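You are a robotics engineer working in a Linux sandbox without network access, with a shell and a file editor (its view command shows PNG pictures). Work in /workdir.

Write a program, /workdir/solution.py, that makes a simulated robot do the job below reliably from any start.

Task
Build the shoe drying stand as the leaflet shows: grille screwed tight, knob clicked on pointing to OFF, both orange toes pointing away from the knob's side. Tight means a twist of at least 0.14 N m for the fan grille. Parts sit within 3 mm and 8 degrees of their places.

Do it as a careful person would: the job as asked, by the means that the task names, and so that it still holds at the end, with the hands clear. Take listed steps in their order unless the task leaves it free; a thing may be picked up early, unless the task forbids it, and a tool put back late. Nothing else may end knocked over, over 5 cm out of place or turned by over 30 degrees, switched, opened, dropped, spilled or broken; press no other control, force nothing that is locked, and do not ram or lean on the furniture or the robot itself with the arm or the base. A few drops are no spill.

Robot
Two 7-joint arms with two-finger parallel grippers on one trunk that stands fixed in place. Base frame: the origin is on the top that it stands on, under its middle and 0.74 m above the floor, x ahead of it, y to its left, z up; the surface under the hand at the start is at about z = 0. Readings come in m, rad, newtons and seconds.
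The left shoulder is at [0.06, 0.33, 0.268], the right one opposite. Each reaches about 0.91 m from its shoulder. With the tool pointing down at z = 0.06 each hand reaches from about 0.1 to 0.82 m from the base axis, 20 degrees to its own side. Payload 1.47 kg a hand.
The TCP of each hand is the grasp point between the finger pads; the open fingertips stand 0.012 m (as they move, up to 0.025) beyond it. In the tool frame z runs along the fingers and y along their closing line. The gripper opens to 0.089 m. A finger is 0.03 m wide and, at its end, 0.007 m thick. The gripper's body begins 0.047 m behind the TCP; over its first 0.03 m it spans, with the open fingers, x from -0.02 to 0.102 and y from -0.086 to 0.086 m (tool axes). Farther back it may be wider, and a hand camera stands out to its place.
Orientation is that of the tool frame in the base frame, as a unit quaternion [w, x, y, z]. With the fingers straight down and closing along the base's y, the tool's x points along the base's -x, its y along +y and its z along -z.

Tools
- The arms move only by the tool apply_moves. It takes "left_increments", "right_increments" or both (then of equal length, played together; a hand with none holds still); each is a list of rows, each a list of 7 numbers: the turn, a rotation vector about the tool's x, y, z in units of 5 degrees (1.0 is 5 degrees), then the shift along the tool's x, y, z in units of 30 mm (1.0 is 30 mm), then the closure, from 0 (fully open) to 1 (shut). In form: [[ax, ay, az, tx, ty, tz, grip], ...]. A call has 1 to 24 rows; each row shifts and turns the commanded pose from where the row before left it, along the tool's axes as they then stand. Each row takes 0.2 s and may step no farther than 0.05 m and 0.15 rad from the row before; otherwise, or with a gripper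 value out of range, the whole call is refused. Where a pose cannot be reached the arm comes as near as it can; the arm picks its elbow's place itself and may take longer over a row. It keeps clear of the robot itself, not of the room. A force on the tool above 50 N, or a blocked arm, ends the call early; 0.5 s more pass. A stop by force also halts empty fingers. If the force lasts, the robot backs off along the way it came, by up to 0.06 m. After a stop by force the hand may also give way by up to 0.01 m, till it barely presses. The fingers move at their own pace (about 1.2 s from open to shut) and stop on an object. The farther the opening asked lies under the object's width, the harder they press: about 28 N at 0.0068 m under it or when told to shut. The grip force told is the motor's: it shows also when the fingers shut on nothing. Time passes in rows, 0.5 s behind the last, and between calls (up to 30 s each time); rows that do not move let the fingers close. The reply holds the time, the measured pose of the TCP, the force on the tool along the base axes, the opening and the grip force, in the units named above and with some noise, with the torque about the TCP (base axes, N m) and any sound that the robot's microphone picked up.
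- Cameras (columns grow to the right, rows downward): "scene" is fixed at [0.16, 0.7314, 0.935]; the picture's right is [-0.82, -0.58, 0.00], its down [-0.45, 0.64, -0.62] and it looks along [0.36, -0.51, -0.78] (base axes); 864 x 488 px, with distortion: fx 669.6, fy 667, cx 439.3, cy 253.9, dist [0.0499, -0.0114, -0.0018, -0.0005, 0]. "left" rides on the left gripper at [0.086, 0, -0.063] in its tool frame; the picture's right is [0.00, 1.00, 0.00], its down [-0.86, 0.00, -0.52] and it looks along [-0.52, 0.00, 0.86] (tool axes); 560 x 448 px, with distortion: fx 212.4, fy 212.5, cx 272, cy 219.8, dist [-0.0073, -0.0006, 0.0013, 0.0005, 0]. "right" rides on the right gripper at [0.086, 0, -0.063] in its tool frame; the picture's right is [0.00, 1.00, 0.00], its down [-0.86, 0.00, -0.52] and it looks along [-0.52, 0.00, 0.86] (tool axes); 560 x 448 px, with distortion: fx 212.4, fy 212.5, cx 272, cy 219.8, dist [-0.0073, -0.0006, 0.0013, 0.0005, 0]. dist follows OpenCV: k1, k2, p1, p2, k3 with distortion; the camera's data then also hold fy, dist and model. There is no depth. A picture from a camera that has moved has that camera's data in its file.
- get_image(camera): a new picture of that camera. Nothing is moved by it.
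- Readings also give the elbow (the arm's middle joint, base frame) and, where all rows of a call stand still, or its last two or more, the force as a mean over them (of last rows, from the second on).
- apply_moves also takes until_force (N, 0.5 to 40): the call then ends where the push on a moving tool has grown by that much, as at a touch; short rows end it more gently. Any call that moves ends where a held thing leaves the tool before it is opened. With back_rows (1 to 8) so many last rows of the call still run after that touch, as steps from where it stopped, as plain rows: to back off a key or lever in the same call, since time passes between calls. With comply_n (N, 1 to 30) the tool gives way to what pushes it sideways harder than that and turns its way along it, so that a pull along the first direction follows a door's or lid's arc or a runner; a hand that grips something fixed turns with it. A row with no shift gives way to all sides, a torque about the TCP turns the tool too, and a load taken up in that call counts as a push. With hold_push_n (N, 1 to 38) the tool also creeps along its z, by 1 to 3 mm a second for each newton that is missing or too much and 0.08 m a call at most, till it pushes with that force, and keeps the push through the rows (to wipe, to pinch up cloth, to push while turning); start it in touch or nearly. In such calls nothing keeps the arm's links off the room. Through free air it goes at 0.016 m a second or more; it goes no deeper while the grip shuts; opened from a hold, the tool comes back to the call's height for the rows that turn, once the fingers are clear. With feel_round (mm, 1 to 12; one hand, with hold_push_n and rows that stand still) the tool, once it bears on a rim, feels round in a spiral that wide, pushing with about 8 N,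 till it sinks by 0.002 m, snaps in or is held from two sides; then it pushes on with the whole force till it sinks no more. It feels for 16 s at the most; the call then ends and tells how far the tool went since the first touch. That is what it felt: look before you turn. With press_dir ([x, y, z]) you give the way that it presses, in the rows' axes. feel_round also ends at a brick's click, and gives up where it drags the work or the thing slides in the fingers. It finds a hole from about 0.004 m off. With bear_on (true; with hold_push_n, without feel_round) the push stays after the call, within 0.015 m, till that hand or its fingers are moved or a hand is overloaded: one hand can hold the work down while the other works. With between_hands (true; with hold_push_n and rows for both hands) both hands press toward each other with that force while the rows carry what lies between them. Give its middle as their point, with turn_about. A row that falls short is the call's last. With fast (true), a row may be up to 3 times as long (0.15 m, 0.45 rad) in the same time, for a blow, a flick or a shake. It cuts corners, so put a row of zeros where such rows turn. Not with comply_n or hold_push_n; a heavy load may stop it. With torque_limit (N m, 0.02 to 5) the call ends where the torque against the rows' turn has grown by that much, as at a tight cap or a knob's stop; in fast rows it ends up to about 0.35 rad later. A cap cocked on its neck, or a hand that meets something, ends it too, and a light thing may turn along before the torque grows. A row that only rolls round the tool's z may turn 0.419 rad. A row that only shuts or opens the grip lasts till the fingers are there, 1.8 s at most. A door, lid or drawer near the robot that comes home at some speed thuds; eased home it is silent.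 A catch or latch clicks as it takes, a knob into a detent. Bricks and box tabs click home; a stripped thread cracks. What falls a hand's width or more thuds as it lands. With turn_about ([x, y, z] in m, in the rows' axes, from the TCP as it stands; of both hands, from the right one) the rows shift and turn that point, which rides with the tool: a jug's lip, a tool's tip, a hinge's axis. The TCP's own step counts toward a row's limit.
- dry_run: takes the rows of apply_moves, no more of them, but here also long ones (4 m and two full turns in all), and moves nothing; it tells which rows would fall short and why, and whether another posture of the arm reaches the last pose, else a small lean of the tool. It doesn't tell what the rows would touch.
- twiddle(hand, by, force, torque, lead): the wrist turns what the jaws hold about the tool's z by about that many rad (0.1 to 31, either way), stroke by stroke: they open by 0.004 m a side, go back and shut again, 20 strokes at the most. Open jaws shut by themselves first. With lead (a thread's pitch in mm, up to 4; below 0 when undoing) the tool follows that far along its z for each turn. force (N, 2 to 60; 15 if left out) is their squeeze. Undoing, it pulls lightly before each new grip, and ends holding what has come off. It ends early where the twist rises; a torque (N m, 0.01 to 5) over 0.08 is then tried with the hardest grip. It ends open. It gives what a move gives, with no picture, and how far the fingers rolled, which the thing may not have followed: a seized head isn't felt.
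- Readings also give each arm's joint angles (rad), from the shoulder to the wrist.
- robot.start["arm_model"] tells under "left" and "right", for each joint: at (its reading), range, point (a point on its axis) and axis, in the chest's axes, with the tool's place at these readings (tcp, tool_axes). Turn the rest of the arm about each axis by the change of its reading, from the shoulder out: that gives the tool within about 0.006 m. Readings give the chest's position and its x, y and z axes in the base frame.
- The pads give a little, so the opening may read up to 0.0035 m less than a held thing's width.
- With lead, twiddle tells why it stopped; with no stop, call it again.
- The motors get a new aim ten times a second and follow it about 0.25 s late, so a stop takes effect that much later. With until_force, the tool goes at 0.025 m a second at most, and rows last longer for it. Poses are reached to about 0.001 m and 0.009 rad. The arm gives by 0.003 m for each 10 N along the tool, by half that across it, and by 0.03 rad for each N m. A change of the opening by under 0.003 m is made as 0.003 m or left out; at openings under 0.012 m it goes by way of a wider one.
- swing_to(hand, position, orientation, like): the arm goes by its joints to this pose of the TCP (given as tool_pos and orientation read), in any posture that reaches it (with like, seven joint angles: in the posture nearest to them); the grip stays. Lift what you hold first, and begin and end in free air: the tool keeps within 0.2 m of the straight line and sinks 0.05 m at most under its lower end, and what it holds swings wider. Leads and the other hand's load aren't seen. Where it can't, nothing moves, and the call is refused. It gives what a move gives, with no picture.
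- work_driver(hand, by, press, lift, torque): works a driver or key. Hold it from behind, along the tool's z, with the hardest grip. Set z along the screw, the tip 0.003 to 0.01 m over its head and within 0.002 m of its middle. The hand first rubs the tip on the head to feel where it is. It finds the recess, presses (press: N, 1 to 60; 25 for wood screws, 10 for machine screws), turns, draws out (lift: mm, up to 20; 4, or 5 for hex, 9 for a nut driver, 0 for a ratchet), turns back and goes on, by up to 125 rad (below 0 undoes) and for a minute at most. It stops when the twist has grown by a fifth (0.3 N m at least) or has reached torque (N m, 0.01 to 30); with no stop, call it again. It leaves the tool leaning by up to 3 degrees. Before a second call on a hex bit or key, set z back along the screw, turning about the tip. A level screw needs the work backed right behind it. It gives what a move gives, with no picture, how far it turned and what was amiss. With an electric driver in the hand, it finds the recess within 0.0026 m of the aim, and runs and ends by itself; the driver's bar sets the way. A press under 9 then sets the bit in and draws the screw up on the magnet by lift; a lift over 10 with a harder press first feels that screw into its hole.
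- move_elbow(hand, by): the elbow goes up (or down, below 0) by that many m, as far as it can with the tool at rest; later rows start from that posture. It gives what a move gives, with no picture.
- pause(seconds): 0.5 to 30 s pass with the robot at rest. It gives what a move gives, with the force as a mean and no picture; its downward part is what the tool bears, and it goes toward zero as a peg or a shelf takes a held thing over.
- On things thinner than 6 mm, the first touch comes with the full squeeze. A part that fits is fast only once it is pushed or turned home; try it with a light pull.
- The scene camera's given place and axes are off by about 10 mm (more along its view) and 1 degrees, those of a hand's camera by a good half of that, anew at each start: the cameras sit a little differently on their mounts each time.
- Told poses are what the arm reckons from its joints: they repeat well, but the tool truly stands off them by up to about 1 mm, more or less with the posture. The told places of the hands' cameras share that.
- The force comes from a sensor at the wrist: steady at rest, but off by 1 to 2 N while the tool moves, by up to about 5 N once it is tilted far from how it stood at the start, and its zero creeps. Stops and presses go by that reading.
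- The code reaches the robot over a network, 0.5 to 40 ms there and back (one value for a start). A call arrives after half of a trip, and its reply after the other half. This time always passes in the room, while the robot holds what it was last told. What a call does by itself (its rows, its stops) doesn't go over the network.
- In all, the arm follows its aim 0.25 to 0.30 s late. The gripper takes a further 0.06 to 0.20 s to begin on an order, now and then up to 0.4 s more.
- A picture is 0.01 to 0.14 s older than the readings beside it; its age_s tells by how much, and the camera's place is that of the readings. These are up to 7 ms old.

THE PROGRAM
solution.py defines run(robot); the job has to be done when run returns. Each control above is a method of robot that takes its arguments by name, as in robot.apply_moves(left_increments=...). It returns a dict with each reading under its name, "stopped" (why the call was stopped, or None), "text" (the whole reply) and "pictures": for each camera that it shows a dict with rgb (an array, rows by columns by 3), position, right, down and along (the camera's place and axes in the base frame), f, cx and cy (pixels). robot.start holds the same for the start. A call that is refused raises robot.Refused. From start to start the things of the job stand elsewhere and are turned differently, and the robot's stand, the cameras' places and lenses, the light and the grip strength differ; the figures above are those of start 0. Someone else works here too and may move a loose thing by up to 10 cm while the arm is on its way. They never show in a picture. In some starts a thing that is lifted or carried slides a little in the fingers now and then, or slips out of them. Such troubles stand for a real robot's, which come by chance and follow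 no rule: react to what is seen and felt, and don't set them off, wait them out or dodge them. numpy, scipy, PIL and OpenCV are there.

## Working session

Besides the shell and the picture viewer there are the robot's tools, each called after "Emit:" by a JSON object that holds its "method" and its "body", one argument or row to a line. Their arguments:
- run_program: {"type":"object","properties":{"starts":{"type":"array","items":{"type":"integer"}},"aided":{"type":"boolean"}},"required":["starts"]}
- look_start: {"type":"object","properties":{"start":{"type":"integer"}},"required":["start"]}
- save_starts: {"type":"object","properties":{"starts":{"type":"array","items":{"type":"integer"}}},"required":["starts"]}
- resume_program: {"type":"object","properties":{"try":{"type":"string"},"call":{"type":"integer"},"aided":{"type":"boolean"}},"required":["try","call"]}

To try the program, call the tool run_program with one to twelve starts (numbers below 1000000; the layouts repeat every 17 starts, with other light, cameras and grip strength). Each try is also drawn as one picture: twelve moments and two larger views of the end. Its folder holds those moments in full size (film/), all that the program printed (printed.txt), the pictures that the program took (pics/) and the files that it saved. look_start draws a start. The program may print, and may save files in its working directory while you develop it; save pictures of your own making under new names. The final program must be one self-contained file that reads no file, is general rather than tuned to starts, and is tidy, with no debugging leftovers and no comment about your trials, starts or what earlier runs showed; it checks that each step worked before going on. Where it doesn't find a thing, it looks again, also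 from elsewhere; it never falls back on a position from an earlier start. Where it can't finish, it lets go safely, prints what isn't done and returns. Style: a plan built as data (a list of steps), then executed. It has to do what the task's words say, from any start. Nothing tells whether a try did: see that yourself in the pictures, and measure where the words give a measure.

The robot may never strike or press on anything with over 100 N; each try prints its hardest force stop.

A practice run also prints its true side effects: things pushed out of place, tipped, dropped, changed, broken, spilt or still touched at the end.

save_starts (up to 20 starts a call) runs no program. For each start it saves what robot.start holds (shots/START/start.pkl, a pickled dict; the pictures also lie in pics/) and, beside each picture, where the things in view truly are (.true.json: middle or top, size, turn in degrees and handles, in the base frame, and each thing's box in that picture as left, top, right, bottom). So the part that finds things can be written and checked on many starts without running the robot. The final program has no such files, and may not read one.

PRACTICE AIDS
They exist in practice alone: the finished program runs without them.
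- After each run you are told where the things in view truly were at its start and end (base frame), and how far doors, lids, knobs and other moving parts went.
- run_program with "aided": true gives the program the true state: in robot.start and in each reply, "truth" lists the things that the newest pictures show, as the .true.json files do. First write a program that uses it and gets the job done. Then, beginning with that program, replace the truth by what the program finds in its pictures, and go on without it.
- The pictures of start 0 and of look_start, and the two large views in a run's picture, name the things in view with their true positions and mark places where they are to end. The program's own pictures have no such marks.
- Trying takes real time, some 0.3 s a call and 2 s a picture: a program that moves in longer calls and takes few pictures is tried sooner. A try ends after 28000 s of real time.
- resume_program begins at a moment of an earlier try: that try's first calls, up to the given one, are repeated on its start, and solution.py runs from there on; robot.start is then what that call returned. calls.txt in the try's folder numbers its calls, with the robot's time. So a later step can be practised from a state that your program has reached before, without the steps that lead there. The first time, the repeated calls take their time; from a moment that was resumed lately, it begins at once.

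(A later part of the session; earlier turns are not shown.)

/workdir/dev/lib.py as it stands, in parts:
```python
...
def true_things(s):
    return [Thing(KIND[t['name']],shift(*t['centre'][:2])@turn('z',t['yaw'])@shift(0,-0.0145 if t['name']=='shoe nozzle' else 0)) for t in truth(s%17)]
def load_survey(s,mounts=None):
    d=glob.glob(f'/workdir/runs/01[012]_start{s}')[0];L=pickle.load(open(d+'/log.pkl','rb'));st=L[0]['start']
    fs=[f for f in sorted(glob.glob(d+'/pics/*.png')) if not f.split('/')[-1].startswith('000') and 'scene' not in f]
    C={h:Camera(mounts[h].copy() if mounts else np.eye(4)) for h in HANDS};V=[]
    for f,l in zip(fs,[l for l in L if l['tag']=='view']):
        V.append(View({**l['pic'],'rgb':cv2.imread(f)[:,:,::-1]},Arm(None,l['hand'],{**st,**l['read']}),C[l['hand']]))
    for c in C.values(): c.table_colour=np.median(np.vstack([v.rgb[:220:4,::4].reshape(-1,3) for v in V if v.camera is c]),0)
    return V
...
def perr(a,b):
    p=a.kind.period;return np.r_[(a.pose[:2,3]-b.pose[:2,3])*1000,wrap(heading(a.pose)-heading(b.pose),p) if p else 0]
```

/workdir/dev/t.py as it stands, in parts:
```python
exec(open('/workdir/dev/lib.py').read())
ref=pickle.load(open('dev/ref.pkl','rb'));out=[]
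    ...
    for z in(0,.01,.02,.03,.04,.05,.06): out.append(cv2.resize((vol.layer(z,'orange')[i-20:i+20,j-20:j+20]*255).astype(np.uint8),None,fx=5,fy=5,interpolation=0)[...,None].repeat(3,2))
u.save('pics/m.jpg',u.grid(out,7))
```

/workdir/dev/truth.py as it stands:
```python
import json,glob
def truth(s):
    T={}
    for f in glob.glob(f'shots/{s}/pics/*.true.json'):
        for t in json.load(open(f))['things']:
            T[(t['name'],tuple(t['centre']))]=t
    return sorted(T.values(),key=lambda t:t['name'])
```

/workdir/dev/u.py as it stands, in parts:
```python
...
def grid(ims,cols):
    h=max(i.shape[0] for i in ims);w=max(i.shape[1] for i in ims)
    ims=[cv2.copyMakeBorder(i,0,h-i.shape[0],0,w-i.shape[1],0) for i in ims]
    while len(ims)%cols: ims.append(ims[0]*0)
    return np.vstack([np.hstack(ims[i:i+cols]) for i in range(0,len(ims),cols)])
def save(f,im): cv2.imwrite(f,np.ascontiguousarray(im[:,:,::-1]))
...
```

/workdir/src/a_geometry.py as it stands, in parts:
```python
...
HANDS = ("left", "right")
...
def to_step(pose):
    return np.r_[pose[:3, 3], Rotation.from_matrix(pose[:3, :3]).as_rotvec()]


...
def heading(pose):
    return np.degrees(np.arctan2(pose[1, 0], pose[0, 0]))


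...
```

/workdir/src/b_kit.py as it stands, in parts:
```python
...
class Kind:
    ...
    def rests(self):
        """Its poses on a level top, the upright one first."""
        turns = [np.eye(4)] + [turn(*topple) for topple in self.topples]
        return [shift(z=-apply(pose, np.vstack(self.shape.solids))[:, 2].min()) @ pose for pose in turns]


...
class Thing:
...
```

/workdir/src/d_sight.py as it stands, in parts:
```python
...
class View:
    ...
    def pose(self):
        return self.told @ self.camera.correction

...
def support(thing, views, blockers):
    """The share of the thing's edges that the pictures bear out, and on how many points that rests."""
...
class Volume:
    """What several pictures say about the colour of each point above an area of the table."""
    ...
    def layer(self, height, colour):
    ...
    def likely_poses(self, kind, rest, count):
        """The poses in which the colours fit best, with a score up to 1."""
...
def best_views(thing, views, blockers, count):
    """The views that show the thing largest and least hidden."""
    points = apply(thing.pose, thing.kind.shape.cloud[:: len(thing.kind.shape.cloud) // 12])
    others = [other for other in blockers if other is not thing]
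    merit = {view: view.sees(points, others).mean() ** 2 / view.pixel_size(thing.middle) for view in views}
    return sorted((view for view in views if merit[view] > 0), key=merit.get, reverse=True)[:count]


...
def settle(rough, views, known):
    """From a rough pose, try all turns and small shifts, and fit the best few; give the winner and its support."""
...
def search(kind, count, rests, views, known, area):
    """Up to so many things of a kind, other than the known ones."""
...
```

View /workdir/start0/pics/000_scene.png

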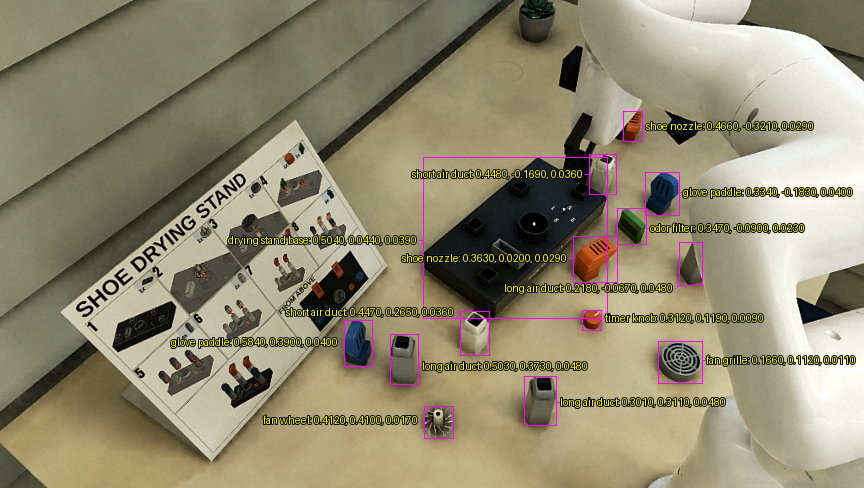

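```bash
cd /workdir && cat > dev/t_find.py <<'EOF'
exec(open('/workdir/dev/lib.py').read())
out={};ims=[]
for s in range(17,34):
    T=true_things(s);t1=time.time();V=load_survey(s);A=((0.05,-.8),(1.1,.9))
    b=Thing(BASE,Volume(V,[],A,.008).likely_poses(BASE,np.eye(4),1)[0][1]);e0=perr(b,T[0])
    b=settle(b,V,[])[0];e1=perr(b,T[0])
    fit([b],V,[b],(12,10,8,6,4),calibrate=True);b,sc=settle(b,V,[]);known=[b];fit(known,V,known,(6,4,3,2.5),calibrate=True);t2=time.time()
    sc2=support(b,V,known)[0]
    known+=search(LEAFLET,1,[np.eye(4)],V,known,A);t3=time.time()
    for k,n in PARTS.items():
        f=search(k,n,k.rests[:1],V,known,((0.05,-.65),(1.05,.65)));known+=f
        if len(f)<n: print('missing',k.name)
    t4=time.time();P=[known[0]]+known[2:];fit(P,V,known,(3,2.5,2),calibrate=True)
    E=np.array([perr(t,min([o for o in T if o.kind is t.kind],key=lambda o:np.linalg.norm(perr(t,o)[:2]))) for t in P])
    print(s,np.diff([t1,t2,t3,t4,time.time()]).round(1),'base0',e0,e1,round(sc,2),round(sc2,2),len(known),'max',np.abs(E).max(0),P[np.abs(E[:,2]).argmax()].kind.name,'rms',np.sqrt((E[:,:2]**2).mean()).round(2),flush=True)
    lay=Volume(V,known,((-.1,-.9),(1.2,.9)),.01).layer(0,'table');ims.append(cv2.resize((lay[::-1,::-1]*255).astype(np.uint8),None,fx=2,fy=2)[...,None].repeat(3,2))
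    out[s]=dict(leaflet=known[1].pose,table=lay)
pickle.dump(out,open('dev/room.pkl','wb'));u.save('pics/m.jpg',u.grid(ims,5))
EOF
python dev/t_find.py
```

```text
17 [1.6 0.3 3.4 0.5] base0 [10. -4. -3.] [ 3.74 -0.72  0.01] 0.74 0.72 16 max [3.28 2.22 3.03] knob rms 1.55
18 [1.5 0.3 3.7 0.5] base0 [ 6. -2.  1.] [-2.73 -3.37  0.49] 0.7 0.69 16 max [0.93 1.38 2.13] knob rms 0.58
19 [1.5 0.3 3.7 0.5] base0 [ 4. -7. -2.] [ 0.85  0.4  -0.66] 0.68 0.66 16 max [1.05 1.5  1.85] long duct rms 0.74
20 [1.6 0.3 3.4 0.5] base0 [ 8. -2.  0.] [ 7.53 -2.93 -1.08] 0.79 0.79 16 max [1.62 1.17 2.37] knob rms 0.7
21 [1.2 0.2 3.8 0.5] base0 [-10.  13.   2.] [0.37 6.59 2.3 ] 0.58 0.6 16 max [2.7  1.73 1.42] knob rms 0.86
22 [1.6 0.2 3.7 0.5] base0 [ 7. -6. -1.] [-4.48 -3.18 -0.24] 0.67 0.69 16 max [0.9  1.27 1.63] short duct rms 0.65
23 [1.6 0.2 3.8 0.5] base0 [ 6. -1.  3.] [1.03 2.04 0.69] 0.77 0.69 16 max [1.24 0.92 1.15] paddle rms 0.5
24 [1.6 0.3 4.1 0.5] base0 [ 3.  0. -3.] [1.63 5.   0.06] 0.73 0.67 16 max [1.05 1.82 2.28] long duct rms 0.69
25 [1.5 0.3 4.4 0.5] base0 [ 3. -6.  1.] [-6.28 -0.49  0.27] 0.74 0.7 16 max [1.49 1.18 1.89] short duct rms 0.76
26 [1.8 0.3 4.  0.5] base0 [ 5. -0. -2.] [-0.57  2.22 -0.  ] 0.72 0.7 16 max [2.37 2.38 2.34] long duct rms 1.09
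27 [1.6 0.3 3.6 0.5] base0 [ 6.  5. -1.] [ 2.43  3.51 -0.39] 0.74 0.68 16 max [0.84 1.11 1.8 ] short duct rms 0.66
28 [1.4 0.3 4.1 0.5] base0 [ 2. -6.  2.] [-5.85 -5.15 -0.68] 0.61 0.61 16 max [1.4  3.01 2.45] knob rms 1.21
29 [1.4 0.3 4.2 0.5] base0 [8. 4. 1.] [3.73 2.03 0.15] 0.59 0.61 16 max [2.64 2.   2.06] nozzle rms 1.13
30 [1.7 0.3 3.7 0.5] base0 [ -1. -10.   2.] [-1.33  2.79  0.38] 0.66 0.64 16 max [1.59 0.62 3.88] short duct rms 0.5
31 [1.6 0.2 4.7 0.5] base0 [ 5. -2. -1.] [ 7.04  0.34 -1.05] 0.55 0.57 16 max [1.07 1.33 2.16] long duct rms 0.66
32 [1.7 0.2 3.9 0.5] base0 [11.  2. -1.] [-2.71  1.97 -1.15] 0.64 0.6 16 max [1.25 1.07 2.22] long duct rms 0.55
missing nozzle
33 [1.6 0.2 5.3 0.5] base0 [-5. -4.  0.] [ 0.17  0.59 -0.15] 0.6 0.6 15 max [3.01 1.64 3.05] long duct rms 1.42
```

View /workdir/pics/m.jpg

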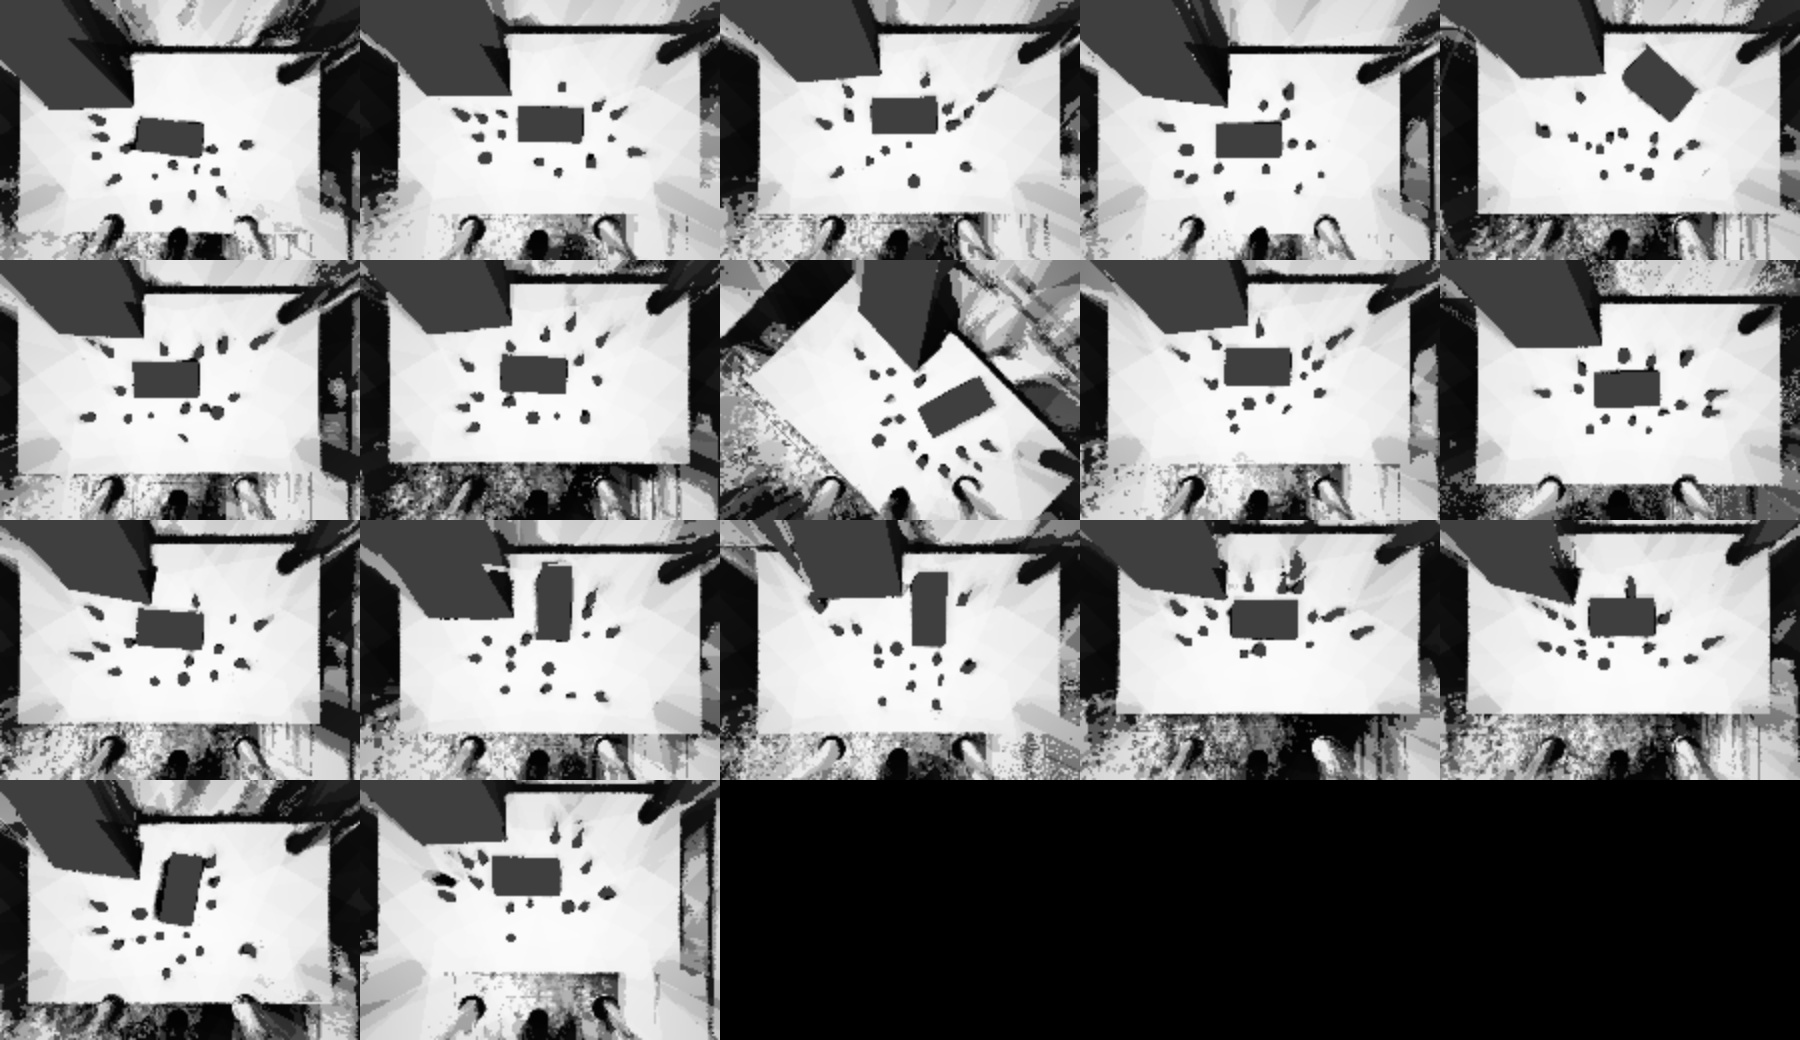

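```bash
cd /workdir && cat dev/t_one.py; python dev/layouts.py; python - <<'EOF'
exec(open('/workdir/dev/lib.py').read())
ref=pickle.load(open('dev/ref.pkl','rb'))
s=33;T=true_things(s);V=load_survey(s,ref[s][0])
N=[t for t in T if t.kind is NOZZLE]
for n in N: print(n.pose[:2,3],heading(n.pose),support(n,best_views(n,V,T,5),T))
known=[T[0]]
vol=Volume(V,known,((0.05,-.65),(1.05,.65)),.004)
for sc,p in vol.likely_poses(NOZZLE,np.eye(4),5):
    t,ss=settle(Thing(NOZZLE,p),V,known);print(round(sc,2),p[:2,3],heading(p),'->',t.pose[:2,3],heading(t.pose),ss)
EOF
```

```text
exec(open('/workdir/dev/lib.py').read())
ref=pickle.load(open('dev/ref.pkl','rb'));out=[]
for s,k in[(26,NOZZLE),(30,NOZZLE),(32,NOZZLE),(33,NOZZLE),(30,SHORT_DUCT)]:
    T=true_things(s);V=load_survey(s,ref[s][0]);known=T[:1]
    vol=Volume(V,known,((0.05,-.65),(1.05,.65)),.004)
    for sc,p in vol.likely_poses(k,np.eye(4),3):
        r=Thing(k,p);t,q=settle(r,V,known);m=min([o for o in T if o.kind is k],key=lambda o:np.linalg.norm(perr(t,o)[:2]));e=perr(t,m)
        if 4<np.abs(e).max() and np.abs(e[:2]).max()<50:
            bv=best_views(m,V,known,5);print(s,round(sc,2),'seed',perr(r,m),(r.middle-m.middle)*1000,'fit',e,round(q,2),'true support',support(m,bv,known))
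            for v in bv:
                c=((v.project(m.middle)[0]+.5)*3).astype(int);im=cv2.copyMakeBorder(draw(v,[t],3),100,100,100,100,0);out.append(im[c[1]:c[1]+200,c[0]:c[0]+200])
u.save('pics/m.jpg',u.grid(out,10))
[0.68 0.44] 29.000000000000004 (np.float64(0.6379530190214774), 302)
[ 0.62 -0.32] 135.0 (np.float64(0.7388478648879682), 438)
0.88 [0.68 0.44] 154.47917810309463 -> [0.68 0.44] 29.616464328850405 0.7188564521488277
0.85 [ 0.63 -0.32] 123.5833424824757 -> [ 0.62 -0.32] 134.74064415395216 0.7714007829192878
0.8 [ 0.62 -0.35] -12.421849268037061 -> [ 0.62 -0.32] 134.991053071419 0.7699402187469441
0.58 [0.57 0.05] 169.9270959134041 -> [0.57 0.04] -89.49472052694698 0.1937552362901288
0.39 [ 0.65 -0.08] 77.23958905154731 -> [ 0.64 -0.09] -21.307499684049233 0.1601483758383879
```

```bash
cd /workdir && python - <<'EOF'
exec(open('/workdir/dev/lib.py').read())
ref=pickle.load(open('dev/ref.pkl','rb'))
s=33;T=true_things(s);V=load_survey(s);A=((0.05,-.8),(1.1,.9))
b=Thing(BASE,Volume(V,[],A,.008).likely_poses(BASE,np.eye(4),1)[0][1])
b=settle(b,V,[])[0]
fit([b],V,[b],(12,10,8,6,4),calibrate=True);b,sc=settle(b,V,[]);known=[b];fit(known,V,known,(6,4,3,2.5),calibrate=True)
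for h,c in zip(HANDS,dict.fromkeys(v.camera for v in V)): print(h,to_step(c.correction)*1000,to_step(ref[s][0][h])*1000)
print(perr(b,T[0]))
known+=search(LEAFLET,1,[np.eye(4)],V,known,A)
vol=Volume(V,known,((0.05,-.65),(1.05,.65)),.004)
for sc,p in vol.likely_poses(NOZZLE,np.eye(4),5):
    t,ss=settle(Thing(NOZZLE,p),V,known);print(round(sc,2),p[:2,3],heading(p),'->',t.pose[:2,3],heading(t.pose),ss)
EOF
```

```text
left [-2.82  6.98  1.42 -9.11  2.26  2.94] [ -3.31   5.77   2.33 -11.42   3.52   2.09]
right [-0.17  3.42 -0.15  9.66 -7.15  3.86] [-0.03  3.44  0.91  8.85 -5.51  1.38]
[ 2.43 -0.78 -0.57]
0.88 [0.68 0.44] 154.47917810309463 -> [0.68 0.43] 25.28664709553999 0.35679427659284596
0.85 [ 0.63 -0.32] 131.30730138763045 -> [ 0.62 -0.32] 133.95677276035357 0.6454182376877876
0.8 [ 0.62 -0.35] -12.421849268037061 -> [ 0.62 -0.32] 135.0587907709297 0.6544166213426521
0.58 [0.57 0.04] 30.895835620618925 -> [0.57 0.04] -88.48783350854538 0.1959813581846416
0.42 [0.9  0.18] 100.4114657670115 -> [0.9  0.18] 22.424984404070415 0.16816572008310954
```

```bash
cd /workdir && for r in 007 008 009; do echo "=== $r"; sed -n '/^def run/,$p' runs/${r}_start0/solution.py | cut -c1-220; cut -c1-260 runs/${r}_start0/printed.txt | head -48; done
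```

```text
=== 007
def run(robot):
    h=H(robot); h.upd(robot.pause(seconds=0.5)); h.grip['left']=0.5; T=h.pic('left')['truth']+h.pic('scene')['truth']
    x,y=onbase(0.070,-0.045); R=h.pose('left')[1]
    h.move('left',[x,y,0.11],R);h.move('left',[x,y,0.084],R,step=0.01); show('shut',h.setgrip('left',1))
    show('pull',dz(h,6,until_force=4)); show('wait',still(h)); tr(h,'timer knob',(x,y))
    show('back',dz(h,-8,until_force=6)); tr(h,'timer knob',(x,y))
    h.setgrip('left',0.5); h.move('left',[x,y,0.2],R)
    for name,xy,off,z,w,bx,by,zs,entry,psi2 in [('odor filter',(0,0),90,0.052,0.04,-.072,-.036,.052,.072,-6.9),('long air duct',(.3,.31),0,0.08,0.06,-.062,.046,.052,.068,-6.9),('short air duct',(.45,.27),0,0.06,0.06,-.06
        t=near(T,name,xy); psi=(t['yaw']+off+25)%180-25
        pick(h,t,psi,z,w,zc=0.22); h.move('left',[*h.pose('left')[0][:2],0.3])
        x,y=onbase(bx,by); R=Rz(psi2)@DOWN
        h.move('left',[x,y,0.3],R); show(name+' over',h.move('left',[x,y,entry+z+0.006],R))
        show('down',dz(h,-(entry-zs)*1000-9,until_force=4)); tr(h,name,(x,y))
        if h.pose('left')[0][2]>entry+z-0.004: show('feel',still(h,hold_push_n=8,feel_round=3)); tr(h,name,(x,y))
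        show('push10',dz(h,-15,until_force=10)); tr(h,name,(x,y))
        show('push20',still(h,10,hold_push_n=20,comply_n=3)); tr(h,name,(x,y))
        show('unload',still(h,10,hold_push_n=1))
        show('pull',dz(h,4,until_force=3)); show('wait',still(h)); tr(h,name,(x,y))
        show('back',dz(h,-8,until_force=6))
        h.setgrip('left',1-w/0.0889); h.move('left',[x,y,0.3],R); tr(h,name,(x,y))
shut p=[0.4485, -0.0183, 0.0844] F=[-0.1, 2.2, 0.5] M=[0.11, -0.06, 0.0] []
pull p=[0.4487, -0.0181, 0.0869] F=[0.3, 0.9, 0.1] M=[0.08, 0.0, -0.01] ['stopped in row 2 (left hand): the force on the tool changed by as much as was asked; the commanded pose now li']
wait p=[0.4487, -0.0182, 0.0868] F=[0.1, 2.8, 0.6] M=[0.1, 0.02, -0.01] []
   TRUE timer knob [ 70.  -45.9  65. ] -99.0 0 [0.056, 0.074] base [0.501, 0.045] -97.0
back p=[0.4486, -0.0182, 0.0843] F=[-0.2, 0.9, 0.7] M=[0.06, -0.01, 0.0] ['stopped in row 2 (left hand): the force on the tool changed by as much as was asked; the commanded pose now li']
   TRUE timer knob [ 70.  -45.9  63. ] -99.0 0 [0.054, 0.072] base [0.501, 0.045] -97.0
odor filter over p=[0.4738, 0.122, 0.1293] F=[-0.2, 0.0, -0.5] M=[0.0, -0.02, -0.01] []
down p=[0.474, 0.1217, 0.1157] F=[0.4, -0.3, -3.2] M=[-0.05, -0.05, 0.01] ['stopped in row 6 (left hand): the force on the tool changed by as much as was asked; the commanded pose now li']
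   TRUE odor filter [-72.2 -35.9  86. ] 83.0 0 [0.063, 0.109] base [0.501, 0.045] -97.0
push10 p=[0.4741, 0.1214, 0.1076] F=[0.4, -0.4, -2.7] M=[-0.05, -0.02, -0.02] ['stopped in row 5 (left hand): the force on the tool changed by as much as was asked; the commanded pose now li']
   TRUE odor filter [-72.2 -35.9  78. ] 83.0 0 [0.055, 0.101] base [0.501, 0.045] -97.0
push20 p=[0.474, 0.1214, 0.1039] F=[-4.3, 1.2, 21.6] M=[-0.01, 0.09, -0.03] []
   TRUE odor filter [-72.2 -35.9  75. ] 83.0 0 [0.052, 0.098] base [0.501, 0.045] -97.0
unload p=[0.4729, 0.1213, 0.1039] F=[4.9, -0.6, 0.2] M=[-0.02, -0.2, 0.02] []
pull p=[0.4728, 0.1212, 0.1043] F=[-1.4, -0.5, 0.1] M=[-0.03, -0.14, -0.02] ['stopped in row 1 (left hand): the force on the tool changed by as much as was asked; the commanded pose now li']
wait p=[0.4728, 0.1212, 0.1043] F=[-0.8, -0.4, 0.5] M=[-0.04, -0.04, 0.01] []
   TRUE odor filter [-72.2 -35.9  75. ] 83.0 1 [0.052, 0.099] base [0.5, 0.045] -97.0
back p=[0.4728, 0.1212, 0.1042] F=[-0.4, -0.1, 0.1] M=[-0.04, -0.08, 0.0] ['stopped in row 2 (left hand): the force on the tool changed by as much as was asked; the commanded pose now li']
   TRUE odor filter [-72.2 -35.9  75. ] 83.0 1 [0.052, 0.099] base [0.5, 0.045] -97.0
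long air duct over p=[0.5537, 0.1011, 0.1538] F=[0.0, 0.0, 0.0] M=[0.01, 0.01, -0.01] []
down p=[0.5536, 0.1001, 0.1285] F=[-0.2, 0.0, -0.2] M=[0.01, -0.02, 0.01] []
   TRUE long air duct [-326.   -36.4   48. ] -61.0 0 [0.0, 0.096] base [0.5, 0.045] -97.0
push10 p=[0.5535, 0.1007, 0.1137] F=[-0.2, 0.2, -0.1] M=[-0.03, -0.01, 0.0] []
   TRUE long air duct [-326.   -36.4   48. ] -61.0 0 [0.0, 0.096] base [0.5, 0.045] -97.0
push20 p=[0.5545, 0.1006, 0.0937] F=[-2.6, 0.6, 18.8] M=[0.09, 0.09, 0.0] []
   TRUE long air duct [-326.   -36.4   48. ] -61.0 0 [0.0, 0.096] base [0.5, 0.045] -97.0
unload p=[0.5531, 0.1004, 0.0935] F=[-0.2, -0.5, 0.2] M=[0.07, -0.01, 0.0] []
pull p=[0.553, 0.1004, 0.0969] F=[-0.3, 0.0, -0.1] M=[-0.01, -0.03, 0.01] []
wait p=[0.5529, 0.1005, 0.0969] F=[-0.3, -0.1, -0.1] M=[0.01, -0.03, 0.0] []
   TRUE long air duct [-326.   -36.4   48. ] -61.0 0 [0.0, 0.096] base [0.5, 0.045] -97.0
back p=[0.5533, 0.1005, 0.0934] F=[-0.5, -0.2, 1.0] M=[0.01, 0.0, 0.0] ['stopped in row 2 (left hand): the force on the tool changed by as much as was asked; the commanded pose now li']
   TRUE long air duct [-326.   -36.4   48. ] -61.0 0 [0.0, 0.096] base [0.5, 0.045] -97.0
short air duct over p=[0.5529, 0.1007, 0.2146] F=[-0.5, -0.1, -0.4] M=[0.01, -0.05, 0.0] []
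down p=[0.5528, 0.1008, 0.1903] F=[-0.3, 0.0, -0.1] M=[0.02, -0.05, 0.01] []
   TRUE short air duct [-61.7  43.9 164. ] 173.0 0 [0.129, 0.2] base [0.5, 0.045] -97.0
push10 p=[0.5529, 0.1007, 0.1752] F=[-0.3, -0.3, -0.1] M=[0.05, -0.04, 0.0] []
   TRUE short air duct [-60.8  45.  149. ] 173.0 0 [0.114, 0.185] base [0.5, 0.045] -97.0
push20 p=[0.5537, 0.101, 0.1162] F=[2.7, -0.5, 0.0] M=[-0.01, -0.21, 0.05] []
   TRUE short air duct [-62.   45.9  90. ] 173.0 0 [0.055, 0.126] base [0.5, 0.045] -97.0
unload p=[0.5536, 0.1012, 0.1157] F=[3.4, -0.9, 0.8] M=[-0.03, -0.25, 0.05] []
pull p=[0.5536, 0.1006, 0.1178] F=[0.3, -0.1, -0.2] M=[0.0, -0.09, 0.01] ['stopped in row 1 (left hand): the force on the tool changed by as much as was asked; the commanded pose now li']
wait p=[0.5537, 0.1008, 0.1176] F=[2.1, 0.4, -0.6] M=[0.04, -0.18, 0.04] []
   TRUE short air duct [-62.   45.9  92. ] 173.0 0 [0.056, 0.128] base [0.5, 0.045] -97.0
back p=[0.5539, 0.1011, 0.1132] F=[0.3, 0.3, 0.3] M=[-0.01, -0.07, 0.01] ['stopped in row 2 (left hand): the force on the tool changed by as much as was asked; the commanded pose now li']
   TRUE short air duct [-62.   45.9  88. ] 173.0 0 [0.052, 0.123] base [0.5, 0.045] -97.0
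long air duct over p=[0.4764, 0.1774, 0.1547] F=[-0.3, -0.3, -0.3] M=[0.05, -0.04, 0.01] []
down p=[0.4765, 0.1783, 0.1459] F=[-1.5, 1.8, 0.3] M=[0.13, 0.09, -0.03] ['stopped in row 5 (left hand): the force on the tool changed by as much as was asked; the commanded pose now li']
   TRUE long air duct [-129.2  -39.8  113. ] -97.0 0 [0.065, 0.161] base [0.5, 0.045] -97.0
=== 008
def run(robot):
    h=H(robot); h.upd(robot.pause(seconds=0.5)); h.grip['left']=1; BASE[:2]=[.5,.045]
    R=Rz(-6.9)@DOWN
    for name,bx,by,top in [('timer knob',.07,-.045,.072),('odor filter',-.072,-.036,.098),('long air duct',-.13,-.04,.148)]:
        x,y=onbase(bx,by)
        if 'duct' in name: h.grip['left']=1-0.014/0.0889
        h.move('left',[x,y,0.25],R); h.setgrip('left',h.grip['left']); h.move('left',[x,y,top+0.03],R)
        show(name+' touch',dz(h,-9,until_force=5))
        for f in (10,15,20,25,30,38):
            r=still(h,6,hold_push_n=f); show(f'push{f}',r)
        tr(h,name,(x,y))
        h.move('left',[x,y,0.25],R);  tr(h,name,(x,y))
timer knob touch p=[0.4475, -0.0196, 0.0969] F=[-0.5, 0.1, 0.7] M=[-0.01, -0.05, 0.0] ['stopped in row 3 (left hand): the force on the tool changed by as much as was asked; the commanded pose now li']
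push10 p=[0.4477, -0.0197, 0.0966] F=[-2.1, 0.2, 9.7] M=[0.02, -0.01, 0.01] []
push15 p=[0.4477, -0.0197, 0.0965] F=[-4.0, 1.1, 15.0] M=[0.04, 0.05, 0.02] []
push20 p=[0.4477, -0.0197, 0.0965] F=[-4.4, 2.4, 19.8] M=[0.09, 0.06, 0.0] []
push25 p=[0.4477, -0.0192, 0.0955] F=[-10.6, 4.6, 26.1] M=[0.16, 0.23, -0.01] ['heard: snap']
push30 p=[0.4477, -0.0192, 0.0954] F=[-12.1, 5.2, 29.9] M=[0.15, 0.26, 0.0] []
push38 p=[0.4477, -0.0191, 0.0954] F=[-12.2, 5.4, 36.2] M=[0.14, 0.33, -0.02] []
   TRUE timer knob [ 69.9 -44.9  61. ] -99.0 0 [0.052, 0.07] base [0.5, 0.045] -97.0
   TRUE timer knob [ 69.9 -44.9  61. ] -99.0 0 [0.052, 0.07] base [0.5, 0.045] -97.0
odor filter touch p=[0.4737, 0.1202, 0.1235] F=[-0.5, 0.1, 0.1] M=[0.0, -0.05, -0.01] ['stopped in row 3 (left hand): the force on the tool changed by as much as was asked; the commanded pose now li']
push10 p=[0.4739, 0.1201, 0.1231] F=[-4.8, 0.1, 10.4] M=[0.07, 0.11, -0.01] []
push15 p=[0.4739, 0.1201, 0.1231] F=[-6.1, 0.3, 13.5] M=[0.05, 0.16, -0.01] []
push20 p=[0.4739, 0.1201, 0.123] F=[-9.3, 0.7, 21.2] M=[0.06, 0.25, 0.0] []
push25 p=[0.474, 0.1201, 0.123] F=[-10.9, 0.8, 24.9] M=[0.09, 0.29, -0.02] []
push30 p=[0.4743, 0.1201, 0.123] F=[-12.8, 0.9, 30.5] M=[0.11, 0.38, -0.01] []
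push38 p=[0.4744, 0.1202, 0.123] F=[-14.8, 0.1, 37.5] M=[0.07, 0.42, 0.0] []
   TRUE odor filter [-72.3 -34.9  75. ] 83.0 0 [0.052, 0.098] base [0.5, 0.045] -97.0
   TRUE odor filter [-72.2 -35.9  75. ] 83.0 0 [0.052, 0.098] base [0.5, 0.045] -97.0
long air duct touch p=[0.4769, 0.1786, 0.1737] F=[-0.7, -0.2, 0.4] M=[0.02, -0.06, 0.0] ['stopped in row 3 (left hand): the force on the tool changed by as much as was asked; the commanded pose now li']
push10 p=[0.4771, 0.1787, 0.1737] F=[-2.8, -1.5, 11.5] M=[0.05, 0.1, 0.03] []
push15 p=[0.4771, 0.1784, 0.1736] F=[-2.7, -1.1, 14.3] M=[0.12, 0.1, 0.02] []
push20 p=[0.4771, 0.1785, 0.1736] F=[-4.1, -0.7, 19.9] M=[0.08, 0.24, 0.03] []
push25 p=[0.4773, 0.1787, 0.1736] F=[-6.0, -1.0, 24.0] M=[0.13, 0.29, 0.01] []
push30 p=[0.4774, 0.1788, 0.1735] F=[-7.5, -1.0, 29.6] M=[0.11, 0.38, 0.02] []
push38 p=[0.4778, 0.1767, 0.1731] F=[-10.5, -3.6, 36.7] M=[-0.07, 0.55, 0.09] []
   TRUE long air duct [-131.3  -39.1  100. ] -97.0 0 [0.052, 0.148] base [0.5, 0.045] -97.0
stopped stopped in row 2 (left hand): the held thing left the tool; the commanded pose is now the measured one
   TRUE long air duct [-130.1  -39.9  100. ] -97.0 0 [0.052, 0.148] base [0.5, 0.045] -97.0
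=== 009
def run(robot):
    h=H(robot); BASE[:2]=[.504,.044]
    h.move('right',[0.3,-0.4,0.35],DOWN)
    x,y=onbase(0,-.032); R=Rz(0)@DOWN
    h.move('left',[x,y,0.2],R); h.move('left',[x,y,0.079],R,step=0.02); r=h.setgrip('left',1); print(r['left_opening'])
    for i in range(1,5):
        show('drag',h.move('left',[x+0.03*i,y-0.005*i,0.079],R,step=0.006)); tr(h,'drying stand base',(x,y))
    h.setgrip('left',0); h.move('left',[x+.12,y,0.2],R)
    for rows in ([[0,0,0,0,0,-3,0]],[[0,0,0,0,0,-3,0],[0,0,0,10,-12,0,0]],[[0,0,0,0,0,-3,0],[0,0,0,14,9,0,0]],[[0,0,30,0,0,0,0]],[[0,0,-30,0,0,0,0]]):
        r=robot.dry_run(left_increments=rows); print({k:v for k,v in r.items() if k!='truth'})
    for i in range(6):
        t=near(robot.start['truth'],'long air duct',(.3,.31)); pick(h,t,38,0.08,0.06,zc=0.12); show('lift',h.last); print(h.last['left_opening'],h.last['stopped'])
        h.move('left',[*t['centre'][:2],0.081]); h.setgrip('left',0.3)
0.0524
drag p=[0.496, 0.0419, 0.0754] F=[-11.3, 3.9, -0.1] M=[0.25, 0.22, 0.18] []
   TRUE drying stand base [ 0.  0. 39.] -97.0 0 [0.0, 0.078] base [0.521, 0.037] -97.0
drag p=[0.5339, 0.0372, 0.0757] F=[-4.2, 0.3, -5.6] M=[-0.05, -0.03, -0.02] []
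   TRUE drying stand base [ 0.  0. 39.] -97.0 0 [0.0, 0.079] base [0.553, 0.033] -97.0
drag p=[0.562, 0.0331, 0.0785] F=[-4.8, 0.7, -5.1] M=[0.43, -0.11, 0.22] []
   TRUE drying stand base [ 0.  0. 41.] -98.0 2 [0.0, 0.082] base [0.579, 0.028] -98.0
drag p=[0.592, 0.0272, 0.0798] F=[-4.6, 1.6, -5.6] M=[-0.11, -0.03, -0.04] []
   TRUE drying stand base [ 0.  0. 42.] -98.0 2 [0.0, 0.084] base [0.607, 0.022] -98.0
{'stopped': None, 'text': 'every row is in reach', 'every row is in reach': '', 'pictures': {}}
{'stopped': None, 'text': 'left hand would fall short: row 2 (row 2: the arm is stretched; short by 0.036 m and 0.0 rad; no clear posture reaches the last pose from here; it does with the tool turned by [-0.262, 0.0, 0.0] rad about the base axes)', 'left hand 
{'stopped': None, 'text': 'every row is in reach', 'every row is in reach': '', 'pictures': {}}
{'stopped': None, 'text': 'left hand would fall short: row 1 (row 1: joint 7 at its end (1 is at the shoulder); short by 0.0 m and 1.588 rad; another posture of the arm reaches the last pose)', 'left hand would fall short': 'row 1 (row 1: joint 7 at its end (1
{'stopped': None, 'text': 'every row is in reach', 'every row is in reach': '', 'pictures': {}}
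lift p=[0.3015, 0.3107, 0.121] F=[0.1, 0.2, 0.0] M=[-0.03, 0.01, 0.0] []
0.0338 None
lift p=[0.3016, 0.3105, 0.1199] F=[0.3, 0.0, 0.3] M=[0.01, 0.02, 0.0] []
0.0338 None
lift p=[0.3007, 0.3109, 0.1201] F=[-0.2, -0.2, -0.6] M=[0.03, -0.02, -0.01] []
0.0338 None
lift p=[0.3012, 0.3108, 0.1197] F=[0.1, 0.2, -0.5] M=[-0.03, 0.01, -0.01] []
0.0338 None
lift p=[0.3008, 0.3113, 0.1204] F=[0.0, -0.3, -0.2] M=[0.05, -0.02, 0.0] []
0.0338 None
lift p=[0.3006, 0.3104, 0.1196] F=[0.2, -0.3, -0.6] M=[0.05, 0.03, -0.01] []
0.0338 None
```

```bash
cd /workdir && python - <<'EOF'
import pickle,numpy as np
L=pickle.load(open('runs/010_start17/log.pkl','rb'));st=L[0]['start']
print([k for k in st]);
for h in('left',):
    m=st['arm_model'][h]
    for k,v in m.items(): print(k,np.round(v,3).tolist())
for l in L:
    if l['tag']=='at': print(l['hand'],l['t'].round(2),np.round(np.degrees(l['q'])),np.round(l['elbow'],2))
print(L[4].keys(), {k:v for k,v in [l for l in L if l['tag']=='view'][0]['pic'].items()})
EOF
```

```text
['stopped', 'text', 'clock', 'left_tool_pos', 'left_orientation', 'left_ft_force', 'left_torque', 'left_opening', 'left_grip_force', 'left_joint angles', 'left_elbow', 'right_tool_pos', 'right_orientation', 'right_ft_force', 'right_torque', 'right_opening', 'right_grip_force', 'right_joint angles', 'right_elbow', 'chest position', 'chest axes', 'arm_model']
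at [1.069, -0.511, -0.405, 2.076, -0.194, 1.54, -2.421]
range [[-3.054, 3.054], [-2.025, 2.059], [-3.054, 3.054], [-0.052, 3.159], [-3.054, 3.054], [-1.658, 3.107], [-3.054, 3.054]]
point [[0.06, 0.33, 0.0], [0.06, 0.33, 0.0], [-0.009, 0.456, 0.256], [0.029, 0.429, 0.279], [0.299, 0.214, 0.346], [0.299, 0.214, 0.346], [0.356, 0.164, 0.249]]
axis [[0.0, 0.0, -1.0], [0.877, 0.481, 0.0], [0.235, -0.429, -0.872], [0.641, 0.743, -0.193], [-0.754, 0.657, 0.028], [0.657, 0.754, -0.0], [-0.002, 0.002, 1.0]]Traceback (most recent call last):
  File "<stdin>", line 6, in <module>
    return _wrapfunc(a, 'round', decimals=decimals, out=out)
    return _wrapit(obj, method, *args, **kwds)
    result = getattr(arr, method)(*args, **kwds)
numpy._core._exceptions._UFuncOutputCastingError: Cannot cast ufunc 'multiply' output from dtype('float64') to dtype('bool') with casting rule 'same_kind'
```

```bash
cd /workdir && python - <<'EOF'
import pickle,numpy as np
L=pickle.load(open('runs/010_start17/log.pkl','rb'));st=L[0]['start']
print(list(st['arm_model']['left']))
for l in L:
    if l['tag']=='at': print(l['hand'],l['t'].round(2),np.round(np.degrees(l['q'])),np.round(l['elbow'],2))
print({k:v for k,v in [l for l in L if l['tag']=='view'][0]['pic'].items()})
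EOF
for r in 005 006; do echo "=== $r"; sed -n '/^def run/,$p' runs/${r}_start0/solution.py | grep -n -i -A8 grille | cut -c1-220 | head -24; grep -i -E "grille|twid|turn" runs/${r}_start0/printed.txt | cut -c1-420 | head -20; done
```

```text
['at', 'range', 'point', 'axis', 'slides', 'tcp', 'tool_axes']
right [  0.28  10.     0.36   0.     0.   140.  ] [  61.  -48.  -30.  127.  -22.   96. -113.] [-0.01 -0.5   0.5 ]
right [  0.28 -60.     0.36   0.     0.   140.  ] [ 21. -65. -38. 124. -37. 110. -92.] [-0.16 -0.45  0.43]
left [   0.4   -25.      0.34    0.      0.   -150.  ] [  60.  -18.  -30.  114.   -9.   82. -142.] [0.06 0.38 0.56]
left [  0.4  -15.     0.34   0.     0.   -90.  ] [ 45. -17. -26. 114.  -7.  81. -83.] [0.05 0.38 0.56]
left [  0.38 -15.     0.34   0.     0.   -10.  ] [ 34. -20. -16. 118.  -6.  82.  -5.] [0.02 0.37 0.56]
left [  0.4  -35.     0.34   0.     0.    60.  ] [ 33. -15.   2. 114.   0.  81.  60.] [0.04 0.34 0.56]
left [  0.44 -35.     0.34   0.     0.   145.  ] [ 24.  -8.  10. 107.   2.  81. 144.] [0.07 0.32 0.56]
left [  0.56 -35.     0.33   0.     0.   100.  ] [ 25.  17.  12.  79.  -4.  84. 102.] [0.18 0.26 0.53]
left [   0.56  -30.      0.33    0.      0.   -140.  ] [   1.   20.   37.   78.  -12.   85. -132.] [0.2  0.3  0.53]
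left [   0.28  -10.      0.36    0.      0.   -100.  ] [ -14.  -40.   15.  128.   10.   91. -112.] [-0.08  0.28  0.52]
left [   0.28   60.      0.36    0.      0.   -100.  ] [-46. -38.  -9. 128.  -6.  90. -93.] [-0.04  0.23  0.53]
right [  0.4   25.     0.34   0.     0.   150.  ] [  90.  -28.  -51.  113.  -21.   86. -131.] [ 0.1  -0.44  0.54]
right [ 0.4  15.    0.34  0.    0.   90.  ] [ 70. -24. -45. 114. -16.  83. -75.] [ 0.07 -0.42  0.55]
right [ 0.38 15.    0.34  0.    0.   10.  ] [ 54. -23. -31. 118. -12.  83.   1.] [ 0.04 -0.41  0.56]
right [  0.4   35.     0.34   0.     0.   -60.  ] [ 51. -15. -14. 114.  -4.  81.  63.] [ 0.05 -0.36  0.56]
right [   0.44   35.      0.34    0.      0.   -145.  ] [ 41.  -8.  -6. 107.  -1.  81. 146.] [ 0.07 -0.33  0.56]
right [   0.56   35.      0.33    0.      0.   -100.  ] [42. 17. -9. 78.  3. 85. 98.] [ 0.17 -0.24  0.53]
right [  0.56  30.     0.33   0.     0.   140.  ] [  17.   17.   17.   79.   -5.   84. -137.] [ 0.18 -0.28  0.53]
right [  0.28  10.     0.36   0.     0.   100.  ] [   5.  -38.    3.  128.    2.   90. -102.] [-0.08 -0.34  0.53]
right [  0.28 -60.     0.36   0.     0.   100.  ] [-27. -41. -21. 127. -14.  92. -83.] [-0.09 -0.28  0.52]
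{'position': array([0.3372, 0.1541, 0.4027]), 'right': array([-0.0829,  0.9966,  0.001 ]), 'down': array([0.8534, 0.0705, 0.5164]), 'along': array([ 0.5146,  0.0437, -0.8563]), 'f': 212.4, 'cx': 272.0, 'cy': 219.8, 'fy': 212.5, 'dist': array([-0.0073, -0.0006,  0.0013,  0.0005,  0.    ]), 'model': 'radial', 'age_s': 0.118}
=== 005
8:    for name,near,off,per,z,w in [('long air duct',(0.3,0.31),0,90,0.085,0.06),('short air duct',(0.45,0.27),0,90,0.06,0.06),('shoe nozzle',(0.36,0.02),90,180,0.05,0.06),('glove paddle',(0.58,0.39),0,180,0.07,0.04),('f
9-        t=min([t for t in T if t['name']==name],key=lambda t:np.hypot(t['centre'][0]-near[0],t['centre'][1]-near[1]))
10-        psi=(t['yaw']+off+25)%per-25 if per>10 else 0
11-        x,y=t['centre'][:2]; R=Rz(psi)@DOWN
12-        h.grip['left']=0
13-        h.move('left',[x,y,0.2],R); pic('left',name+' high')
14-        h.move('left',[x,y,z+0.07],R); pic('left',name+' hover')
15-        h.grip['left']=1-w/0.0889; h.setgrip('left',1-w/0.0889)
16-        h.move('left',[x,y,z],R,step=0.02); pic('left',name+' around')
fan grille 0 0.0593 26.9 [-0.1, 0.0, 0.2] [-0.01, -0.02, 0.0]
=== 006
11:    pick(h,near(T,'fan grille',(0,0)),150,0.028,0.088)
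12-    R=Rz(150)@DOWN
13-    h.move('left',[x,y,0.2],R); show('over',h.move('left',[x,y,0.118],R))
14:    show('down',h.move('left',[x,y,0.085],R,step=0.004,until_force=3)); tr(h,'fan grille',(x,y))
15:    show('feel',still(h,hold_push_n=8,feel_round=4)); tr(h,'fan grille',(x,y))
16-    for i in range(3):
17:        show('turn',h.upd(robot.apply_moves(left_increments=[[0,0,2,0,0,0,1]]*5,hold_push_n=6,torque_limit=0.2))); tr(h,'fan grille',(x,y))
18-    for i in range(2):
19:        show('twid',h.upd(robot.twiddle(hand='left',by=15,force=20,torque=0.22,lead=3))); tr(h,'fan grille',(x,y))
20:    h.grip['left']=0.1; h.move('left',[x,y,0.17]); tr(h,'fan grille',(x,y))
21-    t=near(T,'timer knob',(0,0)); pick(h,t,t['yaw']-90,0.031,0.05)
22-    x,y=onbase(0.070,-0.045); R=Rz(-96.9-90+360)@DOWN
23-    h.move('left',[x,y,0.2],R); show('over',h.move('left',[x,y,0.105],R))
24-    show('down',h.move('left',[x,y,0.08],R,step=0.004,until_force=3)); tr(h,'timer knob',(x,y))
25-    show('feel',still(h,hold_push_n=10,feel_round=4)); tr(h,'timer knob',(x,y))
26-    show('push',still(h,8,hold_push_n=20)); tr(h,'timer knob',(x,y))
27-    show('push',still(h,8,hold_push_n=30)); tr(h,'timer knob',(x,y))
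28-    show('open',h.setgrip('left',0.5)); h.move('left',[x,y,0.17],R); tr(h,'timer knob',(x,y))
   TRUE fan grille [ -0.1 -32.2  88. ] 49.0 0 [0.077, 0.099] {}
   TRUE fan grille [ -0.8 -35.3  88. ] 47.0 0 [0.077, 0.099] {}
turn t=59.9 p=[0.469, 0.0495, 0.1041] F=[8.7, -9.4, 5.2] M=[-0.27, 0.37, 0.0] w=0.0589 gf=27.0 q7=-0.918 []
   TRUE fan grille [ -0.8 -35.3  88. ] -2.0 0 [0.077, 0.099] {}
turn t=61.5 p=[0.4686, 0.0497, 0.1035] F=[7.2, -10.2, 5.6] M=[0.04, 0.34, 0.0] w=0.0589 gf=27.6 q7=-1.744 []
   TRUE fan grille [ -0.8 -35.3  87. ] -53.0 0 [0.076, 0.098] {}
turn t=63.1 p=[0.4683, 0.0502, 0.103] F=[7.3, -9.9, 3.7] M=[-0.15, 0.09, 0.01] w=0.0589 gf=26.7 q7=-2.583 []
   TRUE fan grille [ -0.8 -35.3  87. ] -103.0 0 [0.076, 0.098] {}
twid t=120.1 p=[0.4693, 0.0497, 0.0986] F=[-0.3, -0.4, 0.0] M=[0.06, -0.03, -0.01] w=0.0737 gf=0.1 q7=0.061 ['fingers rolled: 9.652', 'strokes: 6', 'stopped: the twist at the wrist rose to the torque asked for']
   TRUE fan grille [ -0.8 -35.3  82. ] 54.0 0 [0.071, 0.093] {}
twid t=132.4 p=[0.4697, 0.0494, 0.0987] F=[-0.3, -0.3, 0.2] M=[0.04, -0.03, -0.01] w=0.0737 gf=0.1 q7=-0.026 ['fingers rolled: 0.017', 'strokes: 2', 'stopped: the twist at the wrist rose to the torque asked for']
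   TRUE fan grille [ -0.8 -35.3  82. ] 50.0 0 [0.071, 0.093] {}
   TRUE fan grille [ -0.8 -35.3  82. ] 50.0 0 [0.071, 0.093] {}
```

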